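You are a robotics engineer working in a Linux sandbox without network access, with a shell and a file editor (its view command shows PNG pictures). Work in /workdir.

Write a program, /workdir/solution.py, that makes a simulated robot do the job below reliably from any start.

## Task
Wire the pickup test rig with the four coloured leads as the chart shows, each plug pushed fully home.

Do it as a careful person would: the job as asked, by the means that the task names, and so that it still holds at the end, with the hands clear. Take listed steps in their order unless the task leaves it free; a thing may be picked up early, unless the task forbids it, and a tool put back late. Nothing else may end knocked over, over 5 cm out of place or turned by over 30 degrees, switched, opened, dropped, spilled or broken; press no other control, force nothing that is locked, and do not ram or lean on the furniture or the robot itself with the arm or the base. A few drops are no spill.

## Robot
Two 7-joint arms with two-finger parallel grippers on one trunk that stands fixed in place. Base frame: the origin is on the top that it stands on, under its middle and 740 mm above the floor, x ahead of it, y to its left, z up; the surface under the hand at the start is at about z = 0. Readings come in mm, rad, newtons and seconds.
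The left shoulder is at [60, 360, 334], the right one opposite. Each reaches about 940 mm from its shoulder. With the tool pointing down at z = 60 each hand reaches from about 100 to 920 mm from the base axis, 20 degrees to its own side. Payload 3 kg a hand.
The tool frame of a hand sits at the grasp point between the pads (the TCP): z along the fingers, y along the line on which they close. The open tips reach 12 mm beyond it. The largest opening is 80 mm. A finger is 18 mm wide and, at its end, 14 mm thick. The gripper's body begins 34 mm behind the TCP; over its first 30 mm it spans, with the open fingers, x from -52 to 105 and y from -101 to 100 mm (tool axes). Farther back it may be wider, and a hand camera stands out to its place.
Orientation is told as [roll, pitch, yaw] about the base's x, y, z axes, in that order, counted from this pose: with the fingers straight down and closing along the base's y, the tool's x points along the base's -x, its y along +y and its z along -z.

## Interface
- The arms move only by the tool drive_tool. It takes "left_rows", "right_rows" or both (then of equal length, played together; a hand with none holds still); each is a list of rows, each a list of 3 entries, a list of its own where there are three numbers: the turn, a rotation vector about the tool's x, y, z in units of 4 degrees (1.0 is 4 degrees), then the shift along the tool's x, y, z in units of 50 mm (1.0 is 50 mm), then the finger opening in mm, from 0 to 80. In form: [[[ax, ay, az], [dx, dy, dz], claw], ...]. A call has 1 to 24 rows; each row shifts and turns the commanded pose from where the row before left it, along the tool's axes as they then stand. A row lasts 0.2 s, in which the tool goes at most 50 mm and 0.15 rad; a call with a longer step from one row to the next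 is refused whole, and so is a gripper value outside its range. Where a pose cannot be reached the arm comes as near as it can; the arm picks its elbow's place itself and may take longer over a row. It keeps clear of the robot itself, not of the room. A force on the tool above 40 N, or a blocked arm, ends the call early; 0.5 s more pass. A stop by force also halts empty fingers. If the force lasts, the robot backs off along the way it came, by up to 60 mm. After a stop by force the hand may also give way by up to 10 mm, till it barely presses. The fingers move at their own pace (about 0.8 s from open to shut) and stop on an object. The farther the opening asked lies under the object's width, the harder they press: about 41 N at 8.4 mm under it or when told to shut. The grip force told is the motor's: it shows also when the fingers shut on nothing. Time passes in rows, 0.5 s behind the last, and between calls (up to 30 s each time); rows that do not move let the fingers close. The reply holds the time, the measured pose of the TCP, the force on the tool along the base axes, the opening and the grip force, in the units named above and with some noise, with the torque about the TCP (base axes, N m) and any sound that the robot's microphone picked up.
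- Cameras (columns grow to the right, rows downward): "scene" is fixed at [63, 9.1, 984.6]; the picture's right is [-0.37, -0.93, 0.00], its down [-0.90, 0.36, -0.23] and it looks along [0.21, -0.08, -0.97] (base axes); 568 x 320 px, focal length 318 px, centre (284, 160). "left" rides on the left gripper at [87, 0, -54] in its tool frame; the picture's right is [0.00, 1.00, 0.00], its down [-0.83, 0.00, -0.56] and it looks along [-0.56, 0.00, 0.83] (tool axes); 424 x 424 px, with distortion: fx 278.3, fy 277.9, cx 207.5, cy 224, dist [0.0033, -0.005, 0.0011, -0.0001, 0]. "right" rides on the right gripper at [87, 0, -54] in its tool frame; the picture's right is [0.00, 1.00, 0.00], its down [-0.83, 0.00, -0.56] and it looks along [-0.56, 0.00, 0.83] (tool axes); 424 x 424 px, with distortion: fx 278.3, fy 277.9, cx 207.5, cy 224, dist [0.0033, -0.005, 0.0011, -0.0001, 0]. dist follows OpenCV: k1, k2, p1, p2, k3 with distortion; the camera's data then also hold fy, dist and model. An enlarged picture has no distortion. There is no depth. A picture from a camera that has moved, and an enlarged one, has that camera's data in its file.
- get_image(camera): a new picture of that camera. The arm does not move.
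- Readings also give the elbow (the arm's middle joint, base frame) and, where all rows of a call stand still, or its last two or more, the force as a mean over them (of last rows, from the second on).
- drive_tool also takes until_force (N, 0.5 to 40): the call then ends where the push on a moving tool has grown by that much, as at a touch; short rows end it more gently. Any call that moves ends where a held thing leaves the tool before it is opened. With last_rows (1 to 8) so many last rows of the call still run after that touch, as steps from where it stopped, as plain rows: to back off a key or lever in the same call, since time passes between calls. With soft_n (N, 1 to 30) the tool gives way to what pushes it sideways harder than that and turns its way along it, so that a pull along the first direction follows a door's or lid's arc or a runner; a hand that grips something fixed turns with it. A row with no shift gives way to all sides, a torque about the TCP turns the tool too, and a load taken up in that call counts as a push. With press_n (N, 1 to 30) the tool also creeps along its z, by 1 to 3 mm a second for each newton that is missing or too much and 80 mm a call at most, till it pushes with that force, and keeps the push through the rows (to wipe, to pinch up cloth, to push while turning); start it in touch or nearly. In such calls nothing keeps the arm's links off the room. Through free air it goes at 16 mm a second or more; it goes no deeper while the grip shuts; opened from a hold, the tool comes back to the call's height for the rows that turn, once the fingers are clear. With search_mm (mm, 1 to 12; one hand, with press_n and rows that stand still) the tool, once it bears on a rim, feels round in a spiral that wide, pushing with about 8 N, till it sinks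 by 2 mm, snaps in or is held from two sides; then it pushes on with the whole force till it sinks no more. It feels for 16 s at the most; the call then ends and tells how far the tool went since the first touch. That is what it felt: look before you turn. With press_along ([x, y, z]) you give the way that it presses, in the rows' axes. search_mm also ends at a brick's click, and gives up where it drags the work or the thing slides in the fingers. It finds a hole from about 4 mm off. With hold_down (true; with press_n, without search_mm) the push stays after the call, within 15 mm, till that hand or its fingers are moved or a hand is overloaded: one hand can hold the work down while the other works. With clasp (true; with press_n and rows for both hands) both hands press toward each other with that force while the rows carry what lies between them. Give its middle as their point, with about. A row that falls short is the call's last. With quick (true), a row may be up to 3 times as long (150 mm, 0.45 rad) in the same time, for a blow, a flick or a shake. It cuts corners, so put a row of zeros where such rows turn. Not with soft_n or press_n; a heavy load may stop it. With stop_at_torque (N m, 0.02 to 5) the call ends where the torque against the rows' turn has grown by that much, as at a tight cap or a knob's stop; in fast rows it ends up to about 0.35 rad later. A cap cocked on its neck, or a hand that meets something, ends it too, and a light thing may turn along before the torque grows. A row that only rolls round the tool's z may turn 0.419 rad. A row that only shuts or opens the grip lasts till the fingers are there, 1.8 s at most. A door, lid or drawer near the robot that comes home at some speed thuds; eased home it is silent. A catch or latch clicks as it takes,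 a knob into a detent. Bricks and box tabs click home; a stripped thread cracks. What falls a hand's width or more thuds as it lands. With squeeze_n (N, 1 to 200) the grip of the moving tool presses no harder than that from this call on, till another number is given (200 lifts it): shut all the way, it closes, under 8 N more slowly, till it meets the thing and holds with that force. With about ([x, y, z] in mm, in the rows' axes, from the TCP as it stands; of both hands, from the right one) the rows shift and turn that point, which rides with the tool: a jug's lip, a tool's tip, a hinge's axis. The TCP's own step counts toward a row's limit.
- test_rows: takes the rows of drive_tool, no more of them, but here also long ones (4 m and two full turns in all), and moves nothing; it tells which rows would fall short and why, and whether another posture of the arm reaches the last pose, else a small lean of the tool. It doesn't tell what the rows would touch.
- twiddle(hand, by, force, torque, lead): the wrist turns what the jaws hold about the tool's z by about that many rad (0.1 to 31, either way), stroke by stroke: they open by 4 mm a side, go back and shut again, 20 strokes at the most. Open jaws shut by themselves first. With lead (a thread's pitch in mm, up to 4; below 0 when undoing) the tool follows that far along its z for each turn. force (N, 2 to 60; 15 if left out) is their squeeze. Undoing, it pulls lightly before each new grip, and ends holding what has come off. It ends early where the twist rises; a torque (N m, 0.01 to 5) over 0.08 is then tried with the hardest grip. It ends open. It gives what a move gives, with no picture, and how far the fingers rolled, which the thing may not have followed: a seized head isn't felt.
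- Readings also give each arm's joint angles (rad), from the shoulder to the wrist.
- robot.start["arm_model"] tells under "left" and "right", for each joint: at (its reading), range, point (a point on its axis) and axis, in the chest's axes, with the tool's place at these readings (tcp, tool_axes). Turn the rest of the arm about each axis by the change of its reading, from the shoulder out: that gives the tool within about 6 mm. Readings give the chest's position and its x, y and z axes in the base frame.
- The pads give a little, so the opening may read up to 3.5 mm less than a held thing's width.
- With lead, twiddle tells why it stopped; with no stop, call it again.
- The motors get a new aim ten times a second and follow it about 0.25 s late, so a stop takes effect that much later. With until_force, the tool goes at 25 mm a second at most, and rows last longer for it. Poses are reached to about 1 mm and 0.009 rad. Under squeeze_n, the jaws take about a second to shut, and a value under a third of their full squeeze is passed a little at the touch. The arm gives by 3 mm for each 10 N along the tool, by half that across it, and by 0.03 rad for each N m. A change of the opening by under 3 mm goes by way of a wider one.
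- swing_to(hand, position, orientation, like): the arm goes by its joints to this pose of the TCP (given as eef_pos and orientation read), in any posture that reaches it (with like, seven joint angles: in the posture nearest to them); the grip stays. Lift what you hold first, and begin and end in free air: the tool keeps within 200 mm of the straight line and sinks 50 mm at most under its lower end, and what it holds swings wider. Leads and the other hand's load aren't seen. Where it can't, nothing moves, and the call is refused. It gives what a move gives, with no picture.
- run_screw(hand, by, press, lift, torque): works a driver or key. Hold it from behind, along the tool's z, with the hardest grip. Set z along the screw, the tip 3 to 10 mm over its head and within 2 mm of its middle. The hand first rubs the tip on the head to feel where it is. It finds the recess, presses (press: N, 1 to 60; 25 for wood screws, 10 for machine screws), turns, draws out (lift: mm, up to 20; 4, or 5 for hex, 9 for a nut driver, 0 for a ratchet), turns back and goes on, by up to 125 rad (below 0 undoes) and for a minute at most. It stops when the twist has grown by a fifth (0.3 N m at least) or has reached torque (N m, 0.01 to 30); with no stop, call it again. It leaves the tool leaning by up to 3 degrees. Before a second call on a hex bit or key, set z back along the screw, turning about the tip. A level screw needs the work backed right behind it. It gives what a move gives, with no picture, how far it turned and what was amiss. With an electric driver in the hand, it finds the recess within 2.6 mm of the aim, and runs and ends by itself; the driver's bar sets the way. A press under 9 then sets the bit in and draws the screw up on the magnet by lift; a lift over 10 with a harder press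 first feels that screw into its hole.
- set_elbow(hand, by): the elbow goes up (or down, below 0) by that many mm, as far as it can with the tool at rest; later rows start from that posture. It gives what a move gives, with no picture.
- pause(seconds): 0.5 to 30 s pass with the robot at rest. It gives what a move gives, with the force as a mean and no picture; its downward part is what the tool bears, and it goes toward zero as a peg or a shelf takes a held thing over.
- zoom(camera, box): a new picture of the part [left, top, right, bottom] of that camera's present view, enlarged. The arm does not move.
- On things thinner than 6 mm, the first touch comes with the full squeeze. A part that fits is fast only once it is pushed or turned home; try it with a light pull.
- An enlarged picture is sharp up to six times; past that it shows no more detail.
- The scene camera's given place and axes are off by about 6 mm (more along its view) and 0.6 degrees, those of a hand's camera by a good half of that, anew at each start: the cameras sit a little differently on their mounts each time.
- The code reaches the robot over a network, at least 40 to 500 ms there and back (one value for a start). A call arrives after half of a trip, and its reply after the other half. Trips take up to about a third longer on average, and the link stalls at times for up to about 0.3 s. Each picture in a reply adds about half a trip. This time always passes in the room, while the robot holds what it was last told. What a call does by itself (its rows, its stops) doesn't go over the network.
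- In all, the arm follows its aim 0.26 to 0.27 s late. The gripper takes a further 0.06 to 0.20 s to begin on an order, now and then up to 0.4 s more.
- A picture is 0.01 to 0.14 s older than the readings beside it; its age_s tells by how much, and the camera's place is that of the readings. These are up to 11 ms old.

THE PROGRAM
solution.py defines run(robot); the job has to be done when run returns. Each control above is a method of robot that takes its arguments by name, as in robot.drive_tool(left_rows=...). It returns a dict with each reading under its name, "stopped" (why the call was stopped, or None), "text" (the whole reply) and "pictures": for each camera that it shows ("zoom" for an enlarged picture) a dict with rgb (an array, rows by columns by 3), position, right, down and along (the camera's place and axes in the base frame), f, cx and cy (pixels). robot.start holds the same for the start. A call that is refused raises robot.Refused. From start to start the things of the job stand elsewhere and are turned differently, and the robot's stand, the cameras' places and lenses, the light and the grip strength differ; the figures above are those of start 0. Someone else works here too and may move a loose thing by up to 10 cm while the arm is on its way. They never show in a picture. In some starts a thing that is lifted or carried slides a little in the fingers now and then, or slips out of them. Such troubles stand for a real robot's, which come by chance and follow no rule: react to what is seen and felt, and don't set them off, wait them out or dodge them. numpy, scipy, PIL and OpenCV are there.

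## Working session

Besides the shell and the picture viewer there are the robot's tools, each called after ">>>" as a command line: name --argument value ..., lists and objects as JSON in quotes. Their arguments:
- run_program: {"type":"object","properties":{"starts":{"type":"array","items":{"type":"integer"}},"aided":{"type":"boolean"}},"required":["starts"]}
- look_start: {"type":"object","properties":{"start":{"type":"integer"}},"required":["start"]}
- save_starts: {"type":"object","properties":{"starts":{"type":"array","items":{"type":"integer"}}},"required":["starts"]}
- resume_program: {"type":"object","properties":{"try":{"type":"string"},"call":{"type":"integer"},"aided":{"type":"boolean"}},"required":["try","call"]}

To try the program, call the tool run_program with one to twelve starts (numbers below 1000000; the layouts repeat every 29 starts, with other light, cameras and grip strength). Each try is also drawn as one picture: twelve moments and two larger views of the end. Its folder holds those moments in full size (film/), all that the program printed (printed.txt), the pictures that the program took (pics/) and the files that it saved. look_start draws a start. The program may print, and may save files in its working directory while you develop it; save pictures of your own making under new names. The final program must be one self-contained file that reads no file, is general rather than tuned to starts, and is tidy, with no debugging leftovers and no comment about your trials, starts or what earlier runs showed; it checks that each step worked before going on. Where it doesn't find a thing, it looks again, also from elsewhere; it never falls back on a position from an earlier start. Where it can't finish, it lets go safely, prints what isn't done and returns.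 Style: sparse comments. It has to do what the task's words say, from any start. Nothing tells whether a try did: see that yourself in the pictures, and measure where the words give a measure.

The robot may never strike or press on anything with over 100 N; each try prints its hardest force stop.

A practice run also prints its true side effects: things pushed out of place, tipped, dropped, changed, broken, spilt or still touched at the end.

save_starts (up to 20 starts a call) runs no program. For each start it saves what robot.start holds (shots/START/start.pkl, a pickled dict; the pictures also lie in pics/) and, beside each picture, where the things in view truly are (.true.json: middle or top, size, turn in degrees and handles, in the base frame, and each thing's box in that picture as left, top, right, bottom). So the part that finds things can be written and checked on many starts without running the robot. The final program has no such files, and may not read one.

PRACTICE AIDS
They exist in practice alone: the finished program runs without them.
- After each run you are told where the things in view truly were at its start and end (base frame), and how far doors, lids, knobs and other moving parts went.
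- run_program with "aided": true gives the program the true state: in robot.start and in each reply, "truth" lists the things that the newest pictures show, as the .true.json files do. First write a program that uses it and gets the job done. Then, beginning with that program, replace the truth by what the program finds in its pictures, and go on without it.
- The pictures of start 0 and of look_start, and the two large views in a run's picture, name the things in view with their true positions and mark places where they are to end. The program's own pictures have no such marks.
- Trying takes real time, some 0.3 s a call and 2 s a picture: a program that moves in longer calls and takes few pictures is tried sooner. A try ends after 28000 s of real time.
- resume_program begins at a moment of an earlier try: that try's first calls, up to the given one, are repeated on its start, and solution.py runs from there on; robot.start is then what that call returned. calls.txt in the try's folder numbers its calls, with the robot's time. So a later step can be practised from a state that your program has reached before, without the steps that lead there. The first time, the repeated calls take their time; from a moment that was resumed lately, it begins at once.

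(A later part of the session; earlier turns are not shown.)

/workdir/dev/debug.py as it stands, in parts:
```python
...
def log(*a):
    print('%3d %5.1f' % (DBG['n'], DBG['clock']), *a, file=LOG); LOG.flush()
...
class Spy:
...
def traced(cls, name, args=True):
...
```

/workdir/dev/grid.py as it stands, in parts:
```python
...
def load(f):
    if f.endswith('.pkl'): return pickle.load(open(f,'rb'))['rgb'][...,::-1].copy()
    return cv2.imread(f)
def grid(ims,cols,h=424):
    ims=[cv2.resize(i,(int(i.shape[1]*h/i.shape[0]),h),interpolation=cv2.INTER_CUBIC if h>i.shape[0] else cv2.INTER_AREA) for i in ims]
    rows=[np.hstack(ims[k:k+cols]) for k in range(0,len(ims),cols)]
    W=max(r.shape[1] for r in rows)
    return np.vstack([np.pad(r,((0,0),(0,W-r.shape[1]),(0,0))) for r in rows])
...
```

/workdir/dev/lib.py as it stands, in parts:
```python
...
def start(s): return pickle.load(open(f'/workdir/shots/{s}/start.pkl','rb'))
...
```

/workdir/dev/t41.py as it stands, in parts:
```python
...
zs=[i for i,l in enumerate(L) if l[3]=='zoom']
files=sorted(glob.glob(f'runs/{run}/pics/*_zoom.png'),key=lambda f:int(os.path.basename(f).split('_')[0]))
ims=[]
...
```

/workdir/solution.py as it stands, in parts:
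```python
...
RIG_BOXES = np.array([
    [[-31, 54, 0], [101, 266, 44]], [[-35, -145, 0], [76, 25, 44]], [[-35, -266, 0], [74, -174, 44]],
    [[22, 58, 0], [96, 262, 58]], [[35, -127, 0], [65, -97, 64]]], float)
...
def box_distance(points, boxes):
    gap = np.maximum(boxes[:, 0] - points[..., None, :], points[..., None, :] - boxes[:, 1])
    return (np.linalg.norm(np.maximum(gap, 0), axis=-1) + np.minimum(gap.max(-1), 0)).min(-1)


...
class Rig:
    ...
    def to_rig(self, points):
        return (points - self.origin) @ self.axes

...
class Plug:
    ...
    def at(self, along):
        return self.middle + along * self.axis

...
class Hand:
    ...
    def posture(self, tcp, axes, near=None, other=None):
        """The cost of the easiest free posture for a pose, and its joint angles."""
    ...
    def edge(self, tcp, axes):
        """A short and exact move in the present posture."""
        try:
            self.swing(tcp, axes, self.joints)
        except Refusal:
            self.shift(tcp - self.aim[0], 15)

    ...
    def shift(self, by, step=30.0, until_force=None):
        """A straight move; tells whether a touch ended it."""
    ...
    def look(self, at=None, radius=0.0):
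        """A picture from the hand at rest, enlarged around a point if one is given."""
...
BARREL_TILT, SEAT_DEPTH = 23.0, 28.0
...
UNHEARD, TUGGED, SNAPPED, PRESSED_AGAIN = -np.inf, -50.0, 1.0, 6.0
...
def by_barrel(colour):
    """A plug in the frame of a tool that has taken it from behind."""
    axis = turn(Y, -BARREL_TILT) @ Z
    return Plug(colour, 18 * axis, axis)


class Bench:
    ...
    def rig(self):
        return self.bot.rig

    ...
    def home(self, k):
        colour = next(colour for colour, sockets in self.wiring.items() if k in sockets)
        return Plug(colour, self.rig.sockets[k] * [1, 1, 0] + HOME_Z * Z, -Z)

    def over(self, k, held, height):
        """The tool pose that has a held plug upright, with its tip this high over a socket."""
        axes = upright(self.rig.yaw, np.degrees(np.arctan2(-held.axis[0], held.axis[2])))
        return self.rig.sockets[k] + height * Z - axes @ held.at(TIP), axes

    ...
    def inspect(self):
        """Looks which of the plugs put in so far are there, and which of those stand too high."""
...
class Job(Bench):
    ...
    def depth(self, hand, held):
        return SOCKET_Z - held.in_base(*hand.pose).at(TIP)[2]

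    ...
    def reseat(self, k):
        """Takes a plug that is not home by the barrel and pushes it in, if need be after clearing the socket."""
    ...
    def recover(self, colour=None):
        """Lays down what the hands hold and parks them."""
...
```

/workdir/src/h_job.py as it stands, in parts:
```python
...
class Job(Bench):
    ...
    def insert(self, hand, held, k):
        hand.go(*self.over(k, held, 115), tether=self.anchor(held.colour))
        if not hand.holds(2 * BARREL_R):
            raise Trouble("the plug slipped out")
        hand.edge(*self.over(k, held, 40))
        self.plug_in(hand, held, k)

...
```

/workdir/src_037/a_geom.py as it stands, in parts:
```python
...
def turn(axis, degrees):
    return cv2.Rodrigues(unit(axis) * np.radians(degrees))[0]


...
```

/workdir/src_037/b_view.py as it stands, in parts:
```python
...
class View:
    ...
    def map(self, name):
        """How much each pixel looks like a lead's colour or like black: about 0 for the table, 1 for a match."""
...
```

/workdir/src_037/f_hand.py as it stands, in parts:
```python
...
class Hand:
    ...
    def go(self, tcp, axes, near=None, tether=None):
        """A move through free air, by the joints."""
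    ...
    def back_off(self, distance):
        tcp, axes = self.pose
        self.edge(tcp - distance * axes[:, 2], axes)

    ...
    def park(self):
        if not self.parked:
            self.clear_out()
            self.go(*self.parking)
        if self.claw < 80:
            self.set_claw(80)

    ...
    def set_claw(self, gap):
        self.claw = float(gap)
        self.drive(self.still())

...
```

View /workdir/v/t.png

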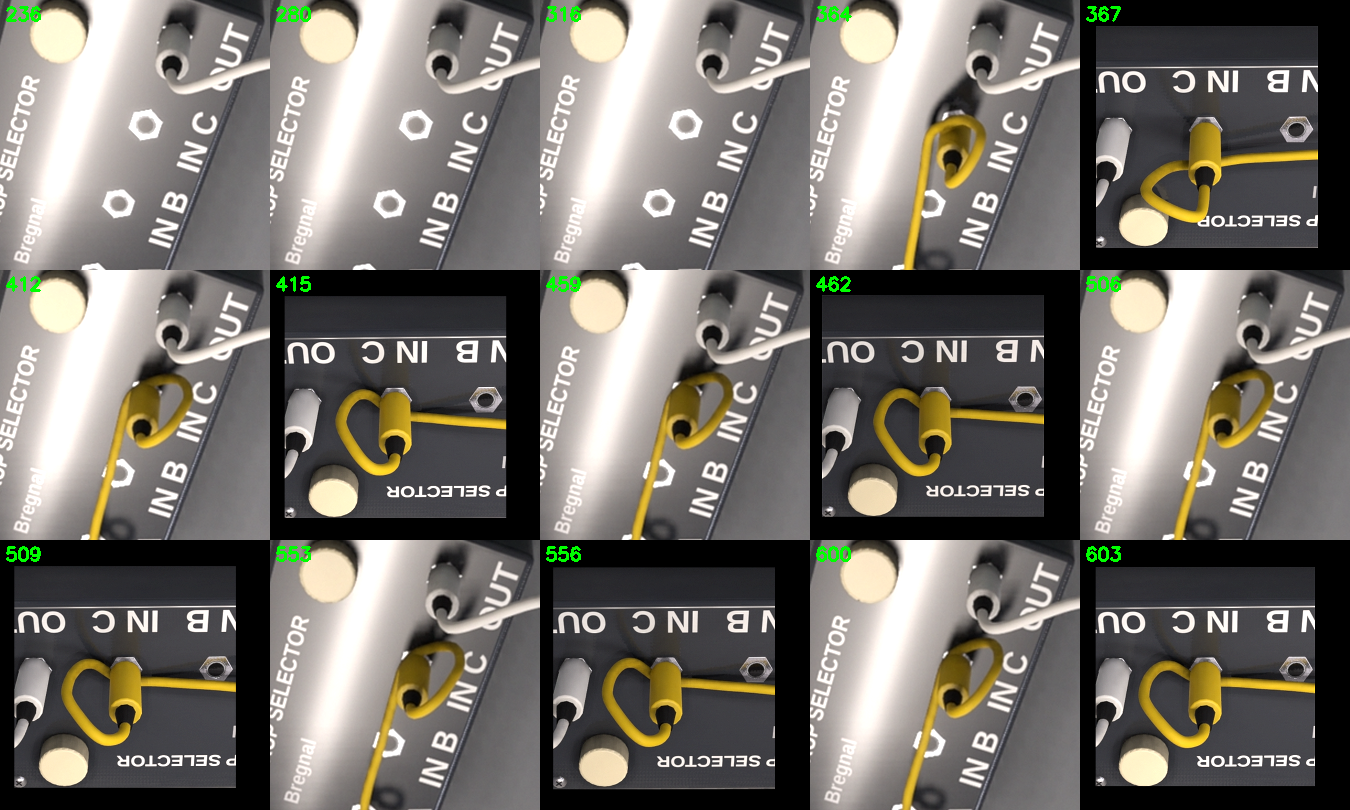

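```bash
cd /workdir; N=5 SKIP=2 python3 dev/t41.py 038_start1041 410 -125 880 1220 5 270 60; cp v/t.png v/a.png; N=10 python3 dev/t41.py 038_start1051 360 -109 200 560 5 270 60; python3 - <<'E'
import cv2,numpy as np
cv2.imwrite('/workdir/v/t.png',np.vstack([cv2.imread('/workdir/v/a.png'),cv2.imread('/workdir/v/t.png')]))
L=[l.split() for l in open('/workdir/runs/038_start1051/calls.txt')]
s=''.join({'drive_tool':'d','zoom':'z','swing_to':'S'}.get(l[3],'?') for l in L)
for i in range(200,600,100): print(i+1,L[i][1],s[i:i+100])
E
```

```text
11
6
201 318.2 ddddSSdSddddSSdSSSdddSdSdzzzzzzzzzzzzSdSzSddddSSSdSddddSSdSSSdddSdSdzzzzzzzzzzSdSzSddddSSSdSddddSSdS
301 494.8 SSdddSdddSdddSdSdzzzzSzSzzSdSddSSdSSdSSdSdSdSdSddddSdddSdddSdSdzzzzSzSzzSdSddSSdSSdSSdSdSdSdSdddSddd
401 655.7 SdddSdSdzzzzSzSzzSdSddSSdSSdSSdSdSdSdSdddSdddSdddSdSdzzzzSzSzzSdSddSSdSSdSSdSdSdSdSdddSdddSdddSdSdzz
501 814.3 zzSzSzzSdSddSSdSSdSSdSdSdSdSdddSdddSdddSdSdzzzzSzSzzSdSddSSdSSdSSdSdSdSdSdddSdddSdddSdSdzzzzSzSzzzzz
```

View /workdir/v/t.png

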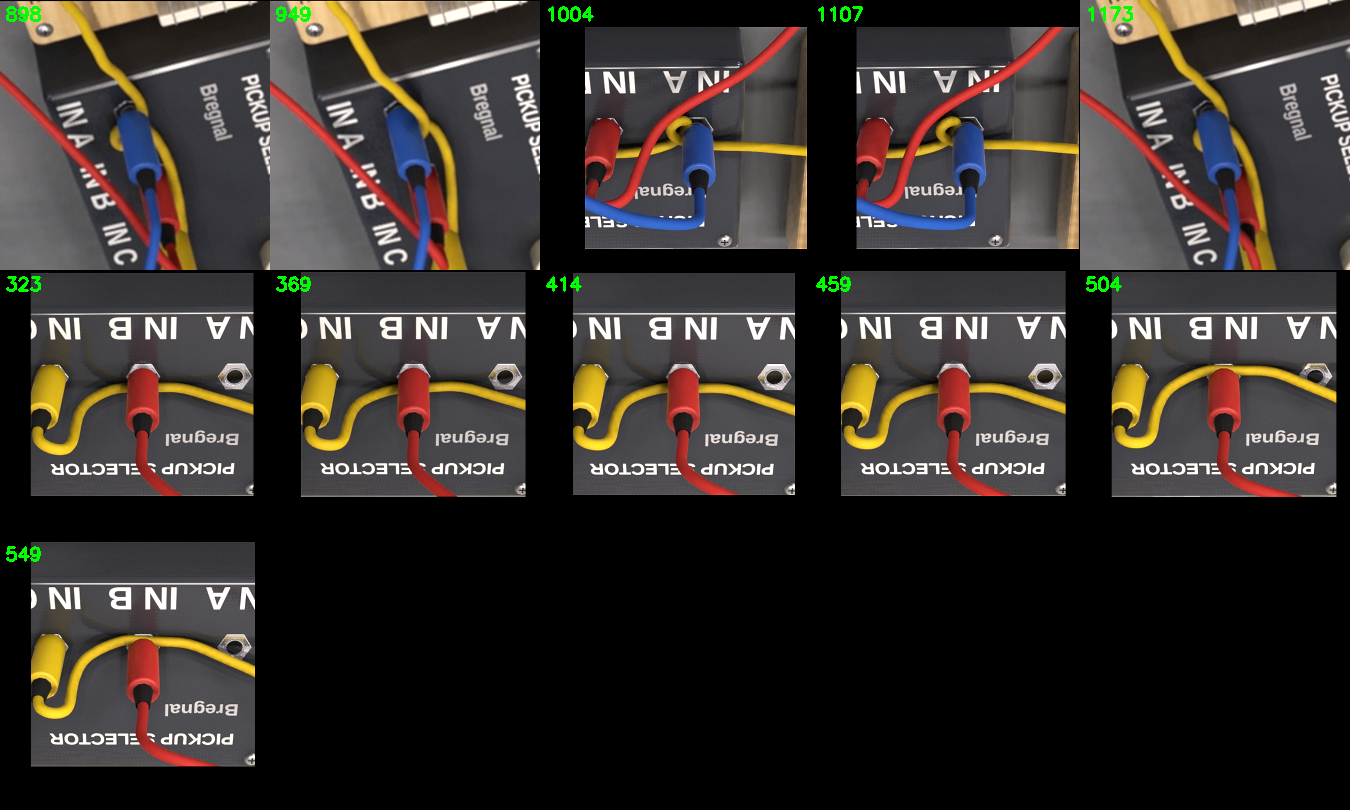

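```bash
cd /workdir
ls dev; cat mk.sh; grep -l "arm_model" dev/*.py; cat dev/resume*.py 2>/dev/null | head -40
```

```text
base.py
debug.py
e1.py
e2.py
e3.py
e4.py
e5.py
e6.py
e7.py
ed.py
ev.py
grid.py
k1.py
k2.py
kin.py
lib.py
m1.py
m2.py
m3.py
m4.py
m5.py
mkres.py
res_data.py
sl.sh
t1.py
t10.py
t11.py
t12.py
t13.py
t14.py
t15.py
t16.py
t17.py
t18.py
t19.py
t2.py
t20.py
t21.py
t22.py
t23.py
t24.py
t25.py
t26.py
t3.py
t30.py
t31.py
t32.py
t33.py
t34.py
t4.py
t40.py
t41.py
t5.py
t6.py
t7.py
t8.py
t9.py
tail_views.py
vt.py
x1.py
x2.py
x3.py
x4.py
x5.py
#!/bin/bash
# mk.sh [extra files]: builds solution.py with the development wrapper
cat src/*.py dev/debug.py "$@" > solution.py; python3 -m py_compile solution.py
dev/kin.py
dev/mkres.py
dev/res_data.py
```

```bash
cd /workdir; cat dev/mkres.py | cut -c1-220; cut -c1-200 dev/res_data.py | head; cat dev/x1.py | head -30
```

```text
# mkres.py RUN START -> dev/res_data.py with what a resumed program lacks
import sys,pickle,base64,numpy as np
run,s=sys.argv[1:3]
st=pickle.load(open(f'/workdir/shots/{s}/start.pkl','rb')); d=pickle.load(open(f'/workdir/runs/{run}/dbg.pkl','rb'))
def plain(v): return v.tolist() if isinstance(v,np.ndarray) else {k:plain(x) for k,x in v.items()} if isinstance(v,dict) else [plain(x) for x in v] if isinstance(v,(list,tuple)) else float(v) if isinstance(v,np.floating)
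data=plain(dict(arm_model=st['arm_model'],cams=d['cams'],rig=d['rig']))
open('/workdir/dev/res_data.py','w').write('RES = %r\n'%data+'''
_spy_init = Spy.__init__
def _res_init(s, robot):
    _spy_init(s, robot); s.start = dict(robot.start); s.start['arm_model'] = RES['arm_model']
    pic = dict(f=1, cx=1, cy=1, rgb=np.zeros((4, 4, 3)), right=X, down=Y, along=Z, position=X)
    s.start['pictures'] = dict(left=pic, right=pic)
Spy.__init__ = _res_init
def restore(job, seated):
    job.bot.rig = Rig(*RES['rig'])
    for h in job.bot.hands:
        for k, v in RES['cams'][h.name].items(): setattr(h.camera, k, np.array(v) if isinstance(v, list) else v)
        job.serves[h] = [k for k in range(8) if all(h.posture(*job.over(k, by_barrel(None), z))[0] < 4 for z in (115, -SEAT_DEPTH))]
    job.wiring = dict(white=[6, 7], yellow=[1, 5], red=[0, 4], blue=[2, 3])
    for k in seated: job.seated[k] = job.home(k); job.tried.add(k)
''')
RES = {'arm_model': {'left': {'at': [0.53582, 0.30508, 0.08063, 1.775, -0.02775, 1.06256, 0.62657], 'range': [[-2.86234, 2.86234], [-1.72788, 1.72788], [-2.86234, 2.86234], [0.10472, 3.03687], [-2.862

_spy_init = Spy.__init__
def _res_init(s, robot):
    _spy_init(s, robot); s.start = dict(robot.start); s.start['arm_model'] = RES['arm_model']
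    pic = dict(f=1, cx=1, cy=1, rgb=np.zeros((4, 4, 3)), right=X, down=Y, along=Z, position=X)
    s.start['pictures'] = dict(left=pic, right=pic)
Spy.__init__ = _res_init
def restore(job, seated):
    job.bot.rig = Rig(*RES['rig'])
def main(job):
    restore(job, [0, 1, 4, 5, 6, 7])
    L, R = job.bot.hands; k = 3
    R.claw = 0.0
    held = Plug('blue', np.array([-6.4, 0, 16.6]), np.array([-0.392, 0, 0.92]))
    see = lambda: L.look(job.rig.sockets[k] + 5 * Z, 40)
    L.go(*L.aiming(job.rig.sockets[k], 330, upright(-110)))
    see()
    R.shift(-20 * Z, 4, until_force=5)
    see()
    R.press(16, 10, search_mm=7)
    R.press(18, 14, soft_n=1)
    see()
    R.edge(*job.over(k, held, 6))
    see()
```

```bash
cd /workdir; cat > dev/mkres2.py <<'E'
# mkres2.py X Y -> dev/res2.py: resume support for an unlogged run (aided; given camera seats, true rig and heights)
import sys,pickle,numpy as np
st=pickle.load(open('/workdir/shots/0/start.pkl','rb'))
def plain(v): return v.tolist() if isinstance(v,np.ndarray) else {k:plain(x) for k,x in v.items()} if isinstance(v,dict) else [plain(x) for x in v] if isinstance(v,(list,tuple)) else float(v) if isinstance(v,np.floating) else v
open('/workdir/dev/res2.py','w').write('RES = %r\n'%plain(dict(arm_model=st['arm_model'],rig=(float(sys.argv[1]),float(sys.argv[2]),0)))+'''
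_spy_init = Spy.__init__
def _res_init(s, robot):
    _spy_init(s, robot); s.start = dict(robot.start); s.start['arm_model'] = RES['arm_model']
    s.start['pictures'] = {c: robot.get_image(camera=c)['pictures'][c] for c in ('left', 'right')}
Spy.__init__ = _res_init
def standing_height(home, views):
    T = [t[1][2] for t in DBG['plugs'] if t[0] == home.colour and np.linalg.norm((t[1] - home.middle)[:2]) < 6]
    log('   height', home.colour, round(home.middle[1]), T)
    return T[0] - 53.0 if T else None
def restore(job, seated):
    job.bot.rig = Rig(*RES['rig'])
    for h in job.bot.hands:
        job.serves[h] = [k for k in range(8) if all(h.posture(*job.over(k, by_barrel(None), z))[0] < 4 for z in (115, -SEAT_DEPTH))]
    job.wiring = dict(white=[6, 7], yellow=[1, 5], red=[0, 4], blue=[2, 3])
    for k in seated: job.seated[k] = job.home(k)
''')
E
cat > dev/x6.py <<'E'
def rake(self, hand, held, k):
    del self.seated[k]
    see = lambda: hand.look(self.rig.sockets[k] + 10 * Z, 75)
    tcp, axes = self.over(k, held, 14)
    errors = []
    for aside in (-4.5, 4.5):
        hand.edge(tcp, axes)
        hand.edge(tcp + aside * X - 3 * Z, axes)
        hand.shift(-18 * Z, 2, until_force=2)
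        errors.append(self.depth(hand, held))
    held = Plug(held.colour, held.at(-max((error for error in errors if error < 4), default=0)), held.axis)
    hand.edge(tcp, axes); see()
    hand.edge(tcp + 25 * Z, axes); see()
    n = self.setbacks[k]
    room = min(box_distance(self.rig.to_rig(self.rig.sockets[k]), RIG_BOXES[3:]) - 5, 25)
    if n % 2 == OWN:
        hand.shift(np.array([-60, -90, 90.]), 10, until_force=3); see()
        hand.edge(tcp + 60 * Z, axes)
    else:
        hand.edge(tcp + room * X + 5 * Z, axes)
        hand.shift(-17.4 * Z, 4, until_force=2.5); see()
        hand.shift(np.array([-room - 42, 0, 0.]), 6, until_force=3); see()
        hand.shift(np.array([-40, 0, -15.]), 6, until_force=3); see()
        hand.shift(45 * Z, 10, until_force=4)
    hand.edge(tcp + 25 * Z, axes); see()
    return held
Job.rake = rake; traced(Job, 'rake')
def main(job):
    restore(job, SEATED)
    job.tolerance[K] = UNHEARD
    for n in range(3):
        job.inspect()
        if K not in job.high: break
        with contextlib.suppress(Trouble): job.reseat(K)
        job.setbacks[K] += 1
        job.recover()
    job.inspect()
E
python3 dev/mkres2.py 360 -70; echo "SEATED, K, OWN = [6, 7, 1, 5, 0, 4], 4, 1" > dev/p.py; ./mk.sh dev/res2.py dev/p.py dev/x6.py; sed -n 315,323p runs/038_start1051/calls.txt
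```

```text
315 521.9 s drive_tool
316 526.4 s swing_to
317 527.9 s drive_tool
318 528.0 s zoom
319 528.1 s zoom
320 528.3 s zoom
321 528.4 s zoom
322 532.7 s swing_to
323 532.8 s zoom
```

>>> resume_program --try "038_start1051" --call 317 --aided true

```text
start 1051: the program ran to its end; ended at 661 s after 86 calls; force stops 0; side effects: none; picture: runs/039_start1051/film.png
truly, at the start (base frame, mm): red patch lead middle [63.0, 94.0, 3.0]; red jack plug middle [110.0, -35.0, 7.0], turned -145.0 degrees; red jack plug middle [145.0, -16.0, 7.0], turned 5.0 degrees; yellow patch lead middle [198.0, 126.0, 3.0]; yellow jack plug middle [257.0, 3.0, 7.0], turned -139.0 degrees; yellow jack plug middle [290.0, 25.0, 7.0], turned -133.0 degrees; blue patch lead middle [194.0, -340.0, 3.0]; blue jack plug middle [176.0, -204.0, 7.0], turned -9.0 degrees; blue jack plug middle [216.0, -204.0, 7.0], turned -15.0 degrees; white patch lead middle [268.0, -308.0, 3.0]; white jack plug middle [264.0, -171.0, 7.0], turned -14.0 degrees; white jack plug middle [304.0, -176.0, 7.0], turned -14.0 degrees; wiring chart middle [547.0, -165.0, 133.0], turned -95.0 degrees
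truly, at the end (base frame, mm): red patch lead middle [365.0, 8.0, 102.0]; red jack plug middle [360.0, -109.0, 51.0], turned -171.0 degrees; red jack plug middle [360.0, 150.0, 51.0], turned -88.0 degrees; yellow patch lead middle [360.0, -26.0, 80.0]; yellow jack plug middle [360.0, 90.0, 51.0], turned 89.0 degrees; yellow jack plug middle [360.0, -151.0, 51.0], turned 133.0 degrees; blue patch lead middle [194.0, -340.0, 3.0]; blue jack plug middle [176.0, -204.0, 7.0], turned -9.0 degrees; blue jack plug middle [216.0, -204.0, 7.0], turned -15.0 degrees; white patch lead middle [294.0, -259.0, 124.0]; white jack plug middle [360.0, -290.0, 51.0], turned 84.0 degrees; white jack plug middle [360.0, -193.0, 51.0], turned 45.0 degrees
Not done: the blue plug in BRIDGE pickup, the blue plug in selector IN A.
{4: 2}
```

```bash
cd /workdir; cut -c1-175 runs/039_start1051/log.txt | sed 's/ q \[[^]]*\]//' | grep -v "look \|height [wy]" | head -90; cat > dev/t42.py <<'E'
# all looks with a given tag of a logged run: python3 dev/t42.py RUNDIR tag [cols size]
import sys,glob,cv2,os,pickle,numpy as np
sys.path.insert(0,'dev'); from grid import grid
run,tag=sys.argv[1:3]; cols,size=list(map(int,sys.argv[3:5])) or [6,220]
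V=pickle.load(open(f'runs/{run}/dbg.pkl','rb'))['views']
files=sorted(glob.glob(f'runs/{run}/pics/*_zoom.png'),key=lambda f:int(os.path.basename(f).split('_')[0]))[-len(V):]
ims=[]
for v,f in zip(V,files):
    if v['tag'] in tag.split(','):
        im=np.clip(cv2.imread(f)*1.3,0,255).astype(np.uint8); cv2.putText(im,str(v['n']),(5,30),0,1,(0,255,0),2); ims.append(im)
print(len(ims)); cv2.imwrite('v/t.png',grid(ims[:int(os.environ.get('N',18))],cols,size))
E
python3 dev/t42.py 039_start1051 rake 5 260
```

```text
  0   0.0 > inspect []
  2   0.0    height red -109 [55.0]
  2   0.0 > look_at_socket [4]
  3 532.8      . r 0 swing err [-0.  0. -0.] [ 288.8 -109.   254.8] F [ 0.4 -0.6 -0.2] g 80.0
  4 532.8    height red -109 [55.0]
  5 537.1      . r 0 swing err [-0.8 -0.1 -0.2] [ 419.2 -330.1  499.8] F [ 0.3  0.1 -0.1] g 80.0
  5 537.1 < look_at_socket 2.0
  5 537.1    seated [0, 1, 4, 5, 6, 7] {4: 2.0}
  5 537.1 > reseat [4]
  6 541.4      . l 0 swing err [-0.2  0.1 -0. ] [ 373.5 -108.9  216.2] F [-0.3 -0.4 -0.6] g 79.9
  7 543.0      . l 1  [ 373.7 -109.   216.2] F [-0.6 -0.7 -0.8] g 24.4
  8 544.3      . l 0 swing err [ 0.5 -0.8  0.1] [ 374.2 -109.8  106.3] F [ 0.8 -0.3 -0.4] g 24.4
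  9 546.3      . l 7 {'until_force': 8} [ 360.9 -108.7   76.1] F [0.9 1.9 4.8] g 23.7
 10 547.3      . l 1  [ 360.  -109.4   75.3] F [ 2.  -1.2  3. ] g 13.4
 10 547.3 > rake [left <red [-7.   0.  16.6] [-0.391  0.     0.921] 0.00> 4]
 11 548.3      . l 0 swing err [-0.5  0.3 -0.3] [ 359.5 -108.7  110.7] F [-0.1  0.8  0. ] g 13.4
 12 549.1      . l 0 swing err [ 0.  -0.3  0.2] [ 355.5 -109.3  108.2] F [ 0.2 -0.6  0. ] g 13.4
 13 550.7      . l 9 {'until_force': 2} [ 355.4 -109.4  101.4] F [-0.1 -0.4 -0.1] g 13.4 stopped in row 5 (left hand): the force on the tool ch
 14 551.6      . l 0 swing err [ 0.  -0.3  0.4] [ 360.  -109.3  111.4] F [-0.7 -1.1 -0.4] g 13.4
 15 552.5      . l 0 swing err [-0.1  0.3 -0.1] [ 364.4 -108.7  107.9] F [-1.   0.   0.1] g 13.4
 16 554.2      . l 9 {'until_force': 2} [ 364.6 -108.9  101.3] F [-0.2 -0.1 -0.1] g 13.4 stopped in row 5 (left hand): the force on the tool ch
 17 555.0      . l 0 swing err [-0.1  0.2 -0.2] [ 359.9 -108.8  110.8] F [-0.5  0.7  0.3] g 13.4
 19 556.0      . l 0 swing err [-0.3  0.4 -0.1] [ 359.7 -108.6  135.9] F [-0.7 -0.5 -1. ] g 13.4
 21 557.1      . l 0 swing err [ 0.  -0.3  0.2] [ 385.  -109.3  116.2] F [-1.1 -0.1 -0.1] g 13.4
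 22 559.0      . l 5 {'until_force': 2.5} [ 385.4 -108.8  101.4] F [-0.5 -0.5  0.1] g 13.4 stopped in row 5 (left hand): the force on the tool 
 24 562.3      . l 12 {'until_force': 3} [ 330.9 -109.   101.5] F [ 0.3 -1.1  0.2] g 13.4 stopped in row 12 (left hand): the force on the tool 
 26 563.4      . l 8 {'until_force': 3} [ 331.  -109.   101.5] F [ 0.   0.5 -0.4] g 13.4 stopped in row 2 (left hand): the force on the tool ch
 28 565.9      . l 5 {'until_force': 4} [ 329.9 -108.8  145.7] F [-0.4  0.  -0.4] g 13.4
 29 566.9      . l 0 swing err [ 0.8 -0.1  0.7] [ 360.8 -109.1  136.7] F [-0.9 -0.4 -1.1] g 13.4
 30 566.9 < rake <red [-8.7  0.  20.5] [-0.391  0.     0.921] 0.00>
 30 566.9 > plug_in [left <red [-8.7  0.  20.5] [-0.391  0.     0.921] 0.00> 4]
 31 568.0      . l 0 swing err [0.2 0.4 0.4] [ 360.2 -108.6  107.7] F [-0.3  0.1 -0.2] g 13.4
 32 569.4      . l 5 {'until_force': 5} [ 360.5 -109.5  100. ] F [-0.9  0.3  1.6] g 13.4 stopped in row 4 (left hand): the force on the 
 33 574.2      . l 10 {'press_n': 16, 'search_mm': 7} [ 360.1 -109.1   75.8] F [0.3 1.1 0.6] g 13.4 the left tool went since the first t
 33 574.2 > push_home [left <red [-8.7  0.  20.5] [-0.391  0.     0.921] 0.00> 4 False]
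 34 577.6      . l 14 {'press_n': 18, 'soft_n': 1} [ 361.1 -109.1   75. ] F [-0.3  0.5 17.3] g 13.4
 35 579.7      . l 1  [ 361.5 -107.9   75. ] F [-0.5  3.5  0.7] g 19.4
 36 580.5      . l 0 swing err [-0.2  0.1 -0.3] [ 359.8 -108.9   83. ] F [ 0.5  1.8 -1.5] g 20.1
 37 581.8      . l 1  [ 359.8 -108.9   83.9] F [0.5 0.8 1.3] g 13.4
 38 585.2      . l 14 {'press_n': 18, 'soft_n': 1} [ 360.6 -109.2   83. ] F [-1.5  0.3 16.5] g 13.4
 39 586.6      . l 1  [ 360.5 -109.    83.1] F [0.9 0.5 0.1] g 19.8
 40 587.5      . l 0 swing err [ 0.5  0.  -0.1] [ 360.5 -109.    83.2] F [-0.8  0.9 -0.2] g 19.8
 41 588.5      . l 1  [ 360.4 -109.3   83.4] F [-0.6  0.1 -0.3] g 13.1
 42 591.9      . l 14 {'press_n': 18, 'soft_n': 1} [ 360.9 -109.1   82.6] F [-1.6  0.  16.7] g 13.1
 43 593.5      . l 1  [ 360.9 -108.8   82.6] F [-0.5  1.3  0.1] g 20.0
 44 594.5      . l 0 swing err [0.1 0.4 0. ] [ 374.5 -108.4  114.9] F [-0.9  0.3 -0.4] g 20.3
 45 598.8      . l 8 {'until_force': 5} [ 350.1 -108.7  205.6] F [-0.1 -0.2 -0.3] g 20.3
 46 603.1      . l 0 swing err [-0.1 -0.2  0.4] [419.9 329.8 500.4] F [-0.5 -0.2  0.6] g 20.3
 47 604.5      . l 1  [420.  329.7 500.3] F [0.7 0.  0. ] g 79.6
 47 604.5 > inspect []
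 49 604.5    height red -109 [56.0]
 49 604.5 > look_at_socket [4]
 50 609.1      . r 0 swing err [ 0.1 -0.3  0.1] [ 288.9 -109.3  254.9] F [-0.4  0.2  0.4] g 80.0
 51 609.1    height red -109 [56.0]
 52 613.5      . r 0 swing err [-0.1 -0.1  0. ] [ 419.9 -330.1  500. ] F [-0.9  0.4  0.8] g 80.0
 52 613.5 < look_at_socket 3.0
 52 613.5    seated [0, 1, 4, 5, 6, 7] {4: 3.0}
 52 613.5 > reseat [4]
 53 617.4      . r 0 swing err [ 0.   0.3 -0.3] [ 373.7 -108.7  215.9] F [0.2 0.4 0.1] g 80.0
 54 618.8      . r 1  [ 373.6 -108.7  215.9] F [-0.7  0.5  0. ] g 24.1
 55 620.0      . r 0 swing err [0.2 0.5 0.4] [ 373.9 -108.5  106.6] F [-0.3 -0.4  0.3] g 24.1
 56 622.0      . r 7 {'until_force': 8} [ 360.5 -107.9   75.3] F [1.8 2.3 4. ] g 23.4
 57 623.3      . r 1  [ 360.3 -108.5   75. ] F [-1.2 -0.3  4.2] g 13.4
 57 623.3 > rake [right <red [-7.   0.  16.6] [-0.391  0.     0.921] 0.00> 4]
 58 624.3      . r 0 swing err [-0.6  0.1 -0.5] [ 359.4 -108.9  110.5] F [ 0.4  1.  -0.9] g 13.4
 59 625.1      . r 0 swing err [ 0.2  0.4 -0.1] [ 355.7 -108.6  107.9] F [ 0.7 -0.6  0.3] g 13.4
 60 627.0      . r 9 {'until_force': 2} [ 355.8 -109.3  100.1] F [0.9 1.  1.3] g 13.4 stopped in row 6 (right hand): the force on the to
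 61 627.9      . r 0 swing err [ 0.4  0.1 -0.1] [ 360.4 -108.9  110.9] F [ 0.  -0.3  0. ] g 13.4
 62 628.7      . r 0 swing err [-0.4 -0.4  0. ] [ 364.1 -109.4  108. ] F [ 0.  -0.6  0. ] g 13.4
 63 630.5      . r 9 {'until_force': 2} [ 365.  -108.8  100.2] F [0.4 0.1 0.9] g 13.4 stopped in row 6 (right hand): the force on the to
 64 631.4      . r 0 swing err [ 0.3 -0.3  0.3] [ 360.3 -109.3  111.3] F [ 0.  -0.3 -1.2] g 13.4
 66 632.5      . r 0 swing err [0.4 0.  0.4] [ 360.4 -109.   136.4] F [ 0.9 -0.1  0.1] g 13.4
 68 638.9      . r 15 {'until_force': 3} [ 301.  -198.8  225.1] F [ 0.7  1.8 -1.7] g 13.4
 70 640.5      . r 0 swing err [ 0.   0.  -0.5] [ 360.  -109.   170.5] F [ 0.  -0.6  0.8] g 13.4
 71 641.5      . r 0 swing err [ 0.2  0.1 -0.2] [ 360.2 -108.9  135.8] F [-1.1  0.7 -0.4] g 13.4
 72 641.5 < rake <red [-8.2  0.  19.4] [-0.391  0.     0.921] 0.00>
 72 641.5 > plug_in [right <red [-8.2  0.  19.4] [-0.391  0.     0.921] 0.00> 4]
 73 642.6      . r 0 swing err [ 0.1 -0.2  0.4] [ 360.1 -109.2  106.5] F [ 0.  -0.8  0.3] g 13.4
 74 644.5      . r 5 {'until_force': 5} [ 359.7 -108.9   87.8] F [ 0.9 -0.6 -2.2] g 13.4 stopped in row 5 (right hand): the force on the tool c
 74 644.5 > push_home [right <red [-8.2  0.  19.4] [-0.391  0.     0.921] 0.00> 4 False]
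 75 647.9      . r 14 {'press_n': 18, 'soft_n': 1} [ 360.4 -108.6   70.1] F [-1.2 -0.1 16.6] g 13.4 heard: snap
 76 649.4      . r 1  [ 360.8 -107.6   70.7] F [0.  2.6 1.8] g 19.8
 77 650.3      . r 0 swing err [-0.2 -0.6  0. ] [ 374.6 -107.9  102.8] F [0.  0.1 0.9] g 20.3
 78 655.2      . r 9 {'until_force': 5} [ 349.7 -108.   204.2] F [-0.2  0.4  0.4] g 20.3
 79 659.1      . r 0 swing err [ 0.   0.2 -0.5] [ 420.  -329.8  499.5] F [-0.1 -0.4 -0.5] g 20.3
 80 660.5      . r 1  [ 419.9 -330.1  500.2] F [-0.2 -0.7  0. ] g 80.2
 80 660.5 > inspect []
 82 660.5    height red -109 [51.0]
 82 660.5    seated [0, 1, 4, 5, 6, 7] {}
 82 660.5 > inspect []
10
```

View /workdir/v/t.png

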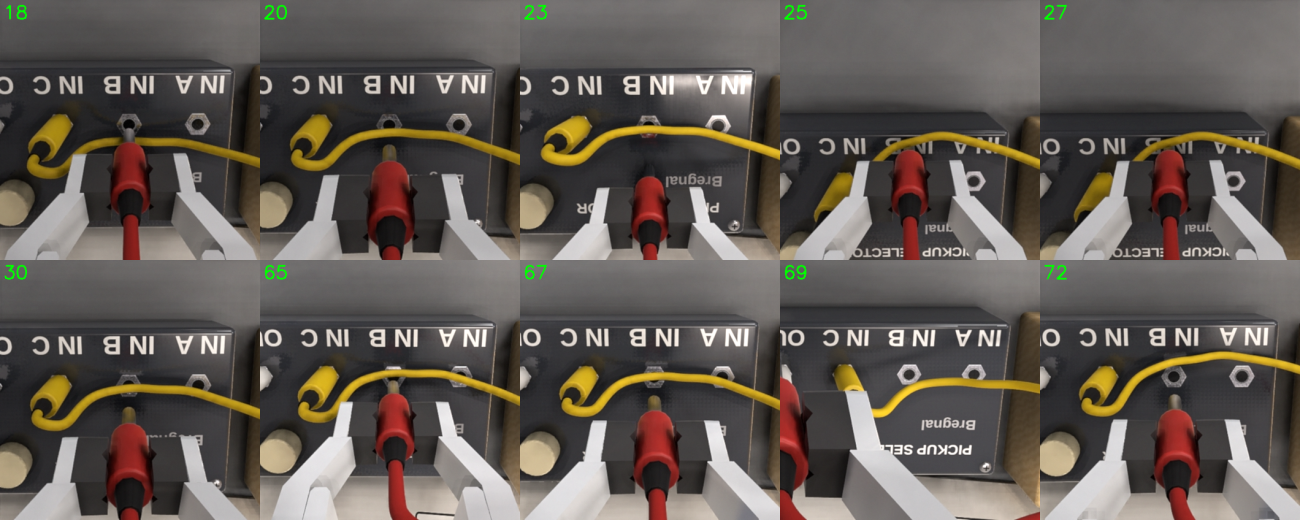

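```bash
cd /workdir
cat > dev/x6.py <<'E'
def grip_seated(self, hand, k, yaw=0, high=0):
    held = by_barrel(self.seated[k].colour)
    tcp, axes = turned(self, k, held, high - SEAT_DEPTH, yaw)
    hand.go(tcp - 35 * axes[:, 2] + 110 * Z, axes)
    hand.set_claw(24)
    hand.edge(tcp - 35 * axes[:, 2], axes)
    hand.shift(35 * axes[:, 2], 5, until_force=8)
    hand.set_claw(0)
    return held
def turned(self, k, held, height, yaw):
    tcp, axes = self.over(k, held, height); s = self.rig.sockets[k]
    return s + turn(Z, yaw) @ (tcp - s), turn(Z, yaw) @ axes
def twist(self, hand, k, degrees, strokes=1):
    held = grip_seated(self, hand, k, -degrees / 2, 1)
    for n in range(strokes):
        if n:
            hand.set_claw(22)
            for a in np.linspace(degrees / 2, -degrees / 2, 3)[1:]: hand.edge(*turned(self, k, held, 1 - SEAT_DEPTH, a))
            hand.set_claw(0)
        for a in np.linspace(-degrees / 2, degrees / 2, 5)[1:]: hand.edge(*turned(self, k, held, 1 - SEAT_DEPTH, a))
    hand.set_claw(22); hand.back_off(35); hand.park()
def rake(self, hand, held, k):
    del self.seated[k]
    see = lambda: [hand.look(self.rig.sockets[k] + 10 * Z, 75)]
    tcp, axes = self.over(k, held, 14)
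    hand.edge(tcp, axes)
    hand.edge(tcp + 25 * Z, axes); see()
    room = min(box_distance(self.rig.to_rig(self.rig.sockets[k]), RIG_BOXES[3:]) - 5, 25)
    v = VARIANTS[self.setbacks[k]]
    if v[0] == 'stretch':
        hand.shift(np.array(v[1], float), 10, until_force=4); see()
        hand.edge(tcp + 90 * Z, axes)
    elif v[0] == 'comb':
        hand.edge(tcp + room * X + 25 * Z, axes)
        hand.shift(-32 * Z, 4, until_force=2.5)
        hand.shift(np.array([-room - 90, v[1], 0.]), 6, until_force=6); see()
        hand.shift(45 * Z, 10, until_force=4)
    hand.edge(tcp + 25 * Z, axes); see()
    return held
Job.rake = rake; traced(Job, 'rake')
def main(job):
    restore(job, SEATED)
    job.tolerance[K] = UNHEARD
    for v in VARIANTS:
        job.inspect()
        if K not in job.high: break
        with contextlib.suppress(Trouble):
            if v[0] == 'twist': twist(job, job.bot.right, *v[1:])
            job.reseat(K)
        job.setbacks[K] += 1
        job.recover()
    job.inspect()
E
echo "SEATED, K, VARIANTS = [6, 7, 1, 5, 0, 4], 4, [('comb', 30), ('comb', 0), ('twist', 5, 60, 2), ('twist', 5, -60, 4)]" > dev/p.py; ./mk.sh dev/res2.py dev/p.py dev/x6.py
```

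```text
(no output)
```

>>> resume_program --try "038_start1051" --call 317 --aided true

```text
start 1051: the program ran to its end; ended at 587 s after 35 calls; force stops 0; side effects: none; picture: runs/040_start1051/film.png
truly, at the start (base frame, mm): red patch lead middle [63.0, 94.0, 3.0]; red jack plug middle [110.0, -35.0, 7.0], turned -145.0 degrees; red jack plug middle [145.0, -16.0, 7.0], turned 5.0 degrees; yellow patch lead middle [198.0, 126.0, 3.0]; yellow jack plug middle [257.0, 3.0, 7.0], turned -139.0 degrees; yellow jack plug middle [290.0, 25.0, 7.0], turned -133.0 degrees; blue patch lead middle [194.0, -340.0, 3.0]; blue jack plug middle [176.0, -204.0, 7.0], turned -9.0 degrees; blue jack plug middle [216.0, -204.0, 7.0], turned -15.0 degrees; white patch lead middle [268.0, -308.0, 3.0]; white jack plug middle [264.0, -171.0, 7.0], turned -14.0 degrees; white jack plug middle [304.0, -176.0, 7.0], turned -14.0 degrees; wiring chart middle [547.0, -165.0, 133.0], turned -95.0 degrees
truly, at the end (base frame, mm): red patch lead middle [358.0, 7.0, 104.0]; red jack plug middle [360.0, -109.0, 51.0], turned -173.0 degrees; red jack plug middle [360.0, 150.0, 51.0], turned -88.0 degrees; yellow patch lead middle [359.0, -29.0, 88.0]; yellow jack plug middle [360.0, 90.0, 51.0], turned 89.0 degrees; yellow jack plug middle [360.0, -151.0, 51.0], turned 134.0 degrees; blue patch lead middle [194.0, -340.0, 3.0]; blue jack plug middle [176.0, -204.0, 7.0], turned -9.0 degrees; blue jack plug middle [216.0, -204.0, 7.0], turned -15.0 degrees; white patch lead middle [294.0, -259.0, 124.0]; white jack plug middle [360.0, -290.0, 51.0], turned 84.0 degrees; white jack plug middle [360.0, -193.0, 51.0], turned 45.0 degrees
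Not done: the blue plug in BRIDGE pickup, the blue plug in selector IN A.
{4: 1}
```

```bash
cd /workdir; R=$(ls runs | tail -1); cut -c1-150 runs/$R/log.txt | sed 's/ q \[[^]]*\]//' | grep "height\|!!\|snap\|until_force': 6" | head -30; python3 dev/t42.py $R rake 6 200
```

```text
  2   0.0    height red -109 [55.0]
  4 532.8    height red -109 [55.0]
 16 557.9      . l 20 {'until_force': 6} [270.3 -78.9 104. ] F [ 1.4 -0.1  0.8] g 13.3
 31 586.8    height red -109 [51.0]
 33 586.8    height red -109 [51.0]
3
```

View /workdir/v/t.png

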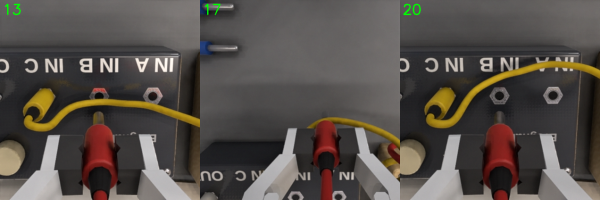

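```bash
cd /workdir; python3 dev/mkres2.py 410 -120; echo "SEATED, K, VARIANTS = [6, 7, 1, 5], 5, [('comb', 30), ('stretch', (-70, -40, 100)), ('twist', 5, 60, 2), ('twist', 5, -60, 4)]" > dev/p.py; ./mk.sh dev/res2.py dev/p.py dev/x6.py; sed -n 359,362p runs/038_start1041/calls.txt
```

```text
359 678.4 s swing_to
360 679.9 s drive_tool
361 680.3 s zoom
362 681.0 s zoom
```

>>> resume_program --try "038_start1041" --call 360 --aided true

```text
start 1041: the program ran to its end; ended at 1103 s after 212 calls; force stops 0; side effects: none; picture: runs/041_start1041/film.png
truly, at the start (base frame, mm): red patch lead middle [257.0, 53.0, 3.0]; red jack plug middle [214.0, -77.0, 7.0], turned 177.0 degrees; red jack plug middle [253.0, -83.0, 7.0], turned -120.0 degrees; yellow patch lead middle [285.0, 106.0, 5.0]; yellow jack plug middle [338.0, -20.0, 7.0], turned -155.0 degrees; yellow jack plug middle [357.0, -6.0, 7.0], turned -156.0 degrees; blue patch lead middle [244.0, -342.0, 3.0]; blue jack plug middle [217.0, -208.0, 7.0], turned -5.0 degrees; blue jack plug middle [256.0, -205.0, 7.0], turned -11.0 degrees; white patch lead middle [337.0, -358.0, 3.0]; white jack plug middle [306.0, -224.0, 7.0], turned -3.0 degrees; white jack plug middle [346.0, -221.0, 7.0], turned -3.0 degrees; wiring chart middle [616.0, -95.0, 133.0], turned -95.0 degrees
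truly, at the end (base frame, mm): red patch lead middle [257.0, 53.0, 3.0]; red jack plug middle [214.0, -77.0, 7.0], turned 179.0 degrees; red jack plug middle [251.0, -82.0, 7.0], turned -14.0 degrees; yellow patch lead middle [406.0, -108.0, 72.0]; yellow jack plug middle [410.0, 40.0, 51.0], turned 91.0 degrees; yellow jack plug middle [410.0, -201.0, 51.0], turned 156.0 degrees; blue patch lead middle [244.0, -342.0, 3.0]; blue jack plug middle [217.0, -208.0, 7.0], turned -5.0 degrees; blue jack plug middle [256.0, -205.0, 7.0], turned -11.0 degrees; white patch lead middle [342.0, -314.0, 83.0]; white jack plug middle [410.0, -340.0, 51.0], turned 86.0 degrees; white jack plug middle [410.0, -243.0, 51.0], turned 41.0 degrees
Not done: the red plug in NECK pickup, the red plug in selector IN B, the blue plug in BRIDGE pickup, the blue plug in selector IN A.
{5: 4}
```

```bash
cd /workdir; R=$(ls runs | tail -1); sed 's/ q \[[^]]*\]//' runs/$R/log.txt | cut -c1-150 | grep "height\|!!\|snap\|until_force': 6" | head -30; python3 dev/t42.py $R rake 6 200
```

```text
  2   0.0    height yellow -201 [56.0]
  5 688.0    height yellow -201 [56.0]
 19 719.7      . l 20 {'until_force': 6} [ 320.3 -170.6  106.9] F [0.  0.7 0.4] g 13.3
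 41 765.5    height yellow -201 [55.0]
 44 772.1    height yellow -201 [55.0]
 77 841.0    height yellow -201 [55.0]
 80 847.7    height yellow -201 [55.0]
142 971.8    height yellow -201 [55.0]
145 978.4    height yellow -201 [55.0]
203 1088.0      . r 14 {'press_n': 18, 'soft_n': 1} [ 411.1 -201.5   78.7] F [-0.7 -0.7 17.1] g 12.8 heard: snap
210 1101.8    height yellow -201 [51.0]
10
```

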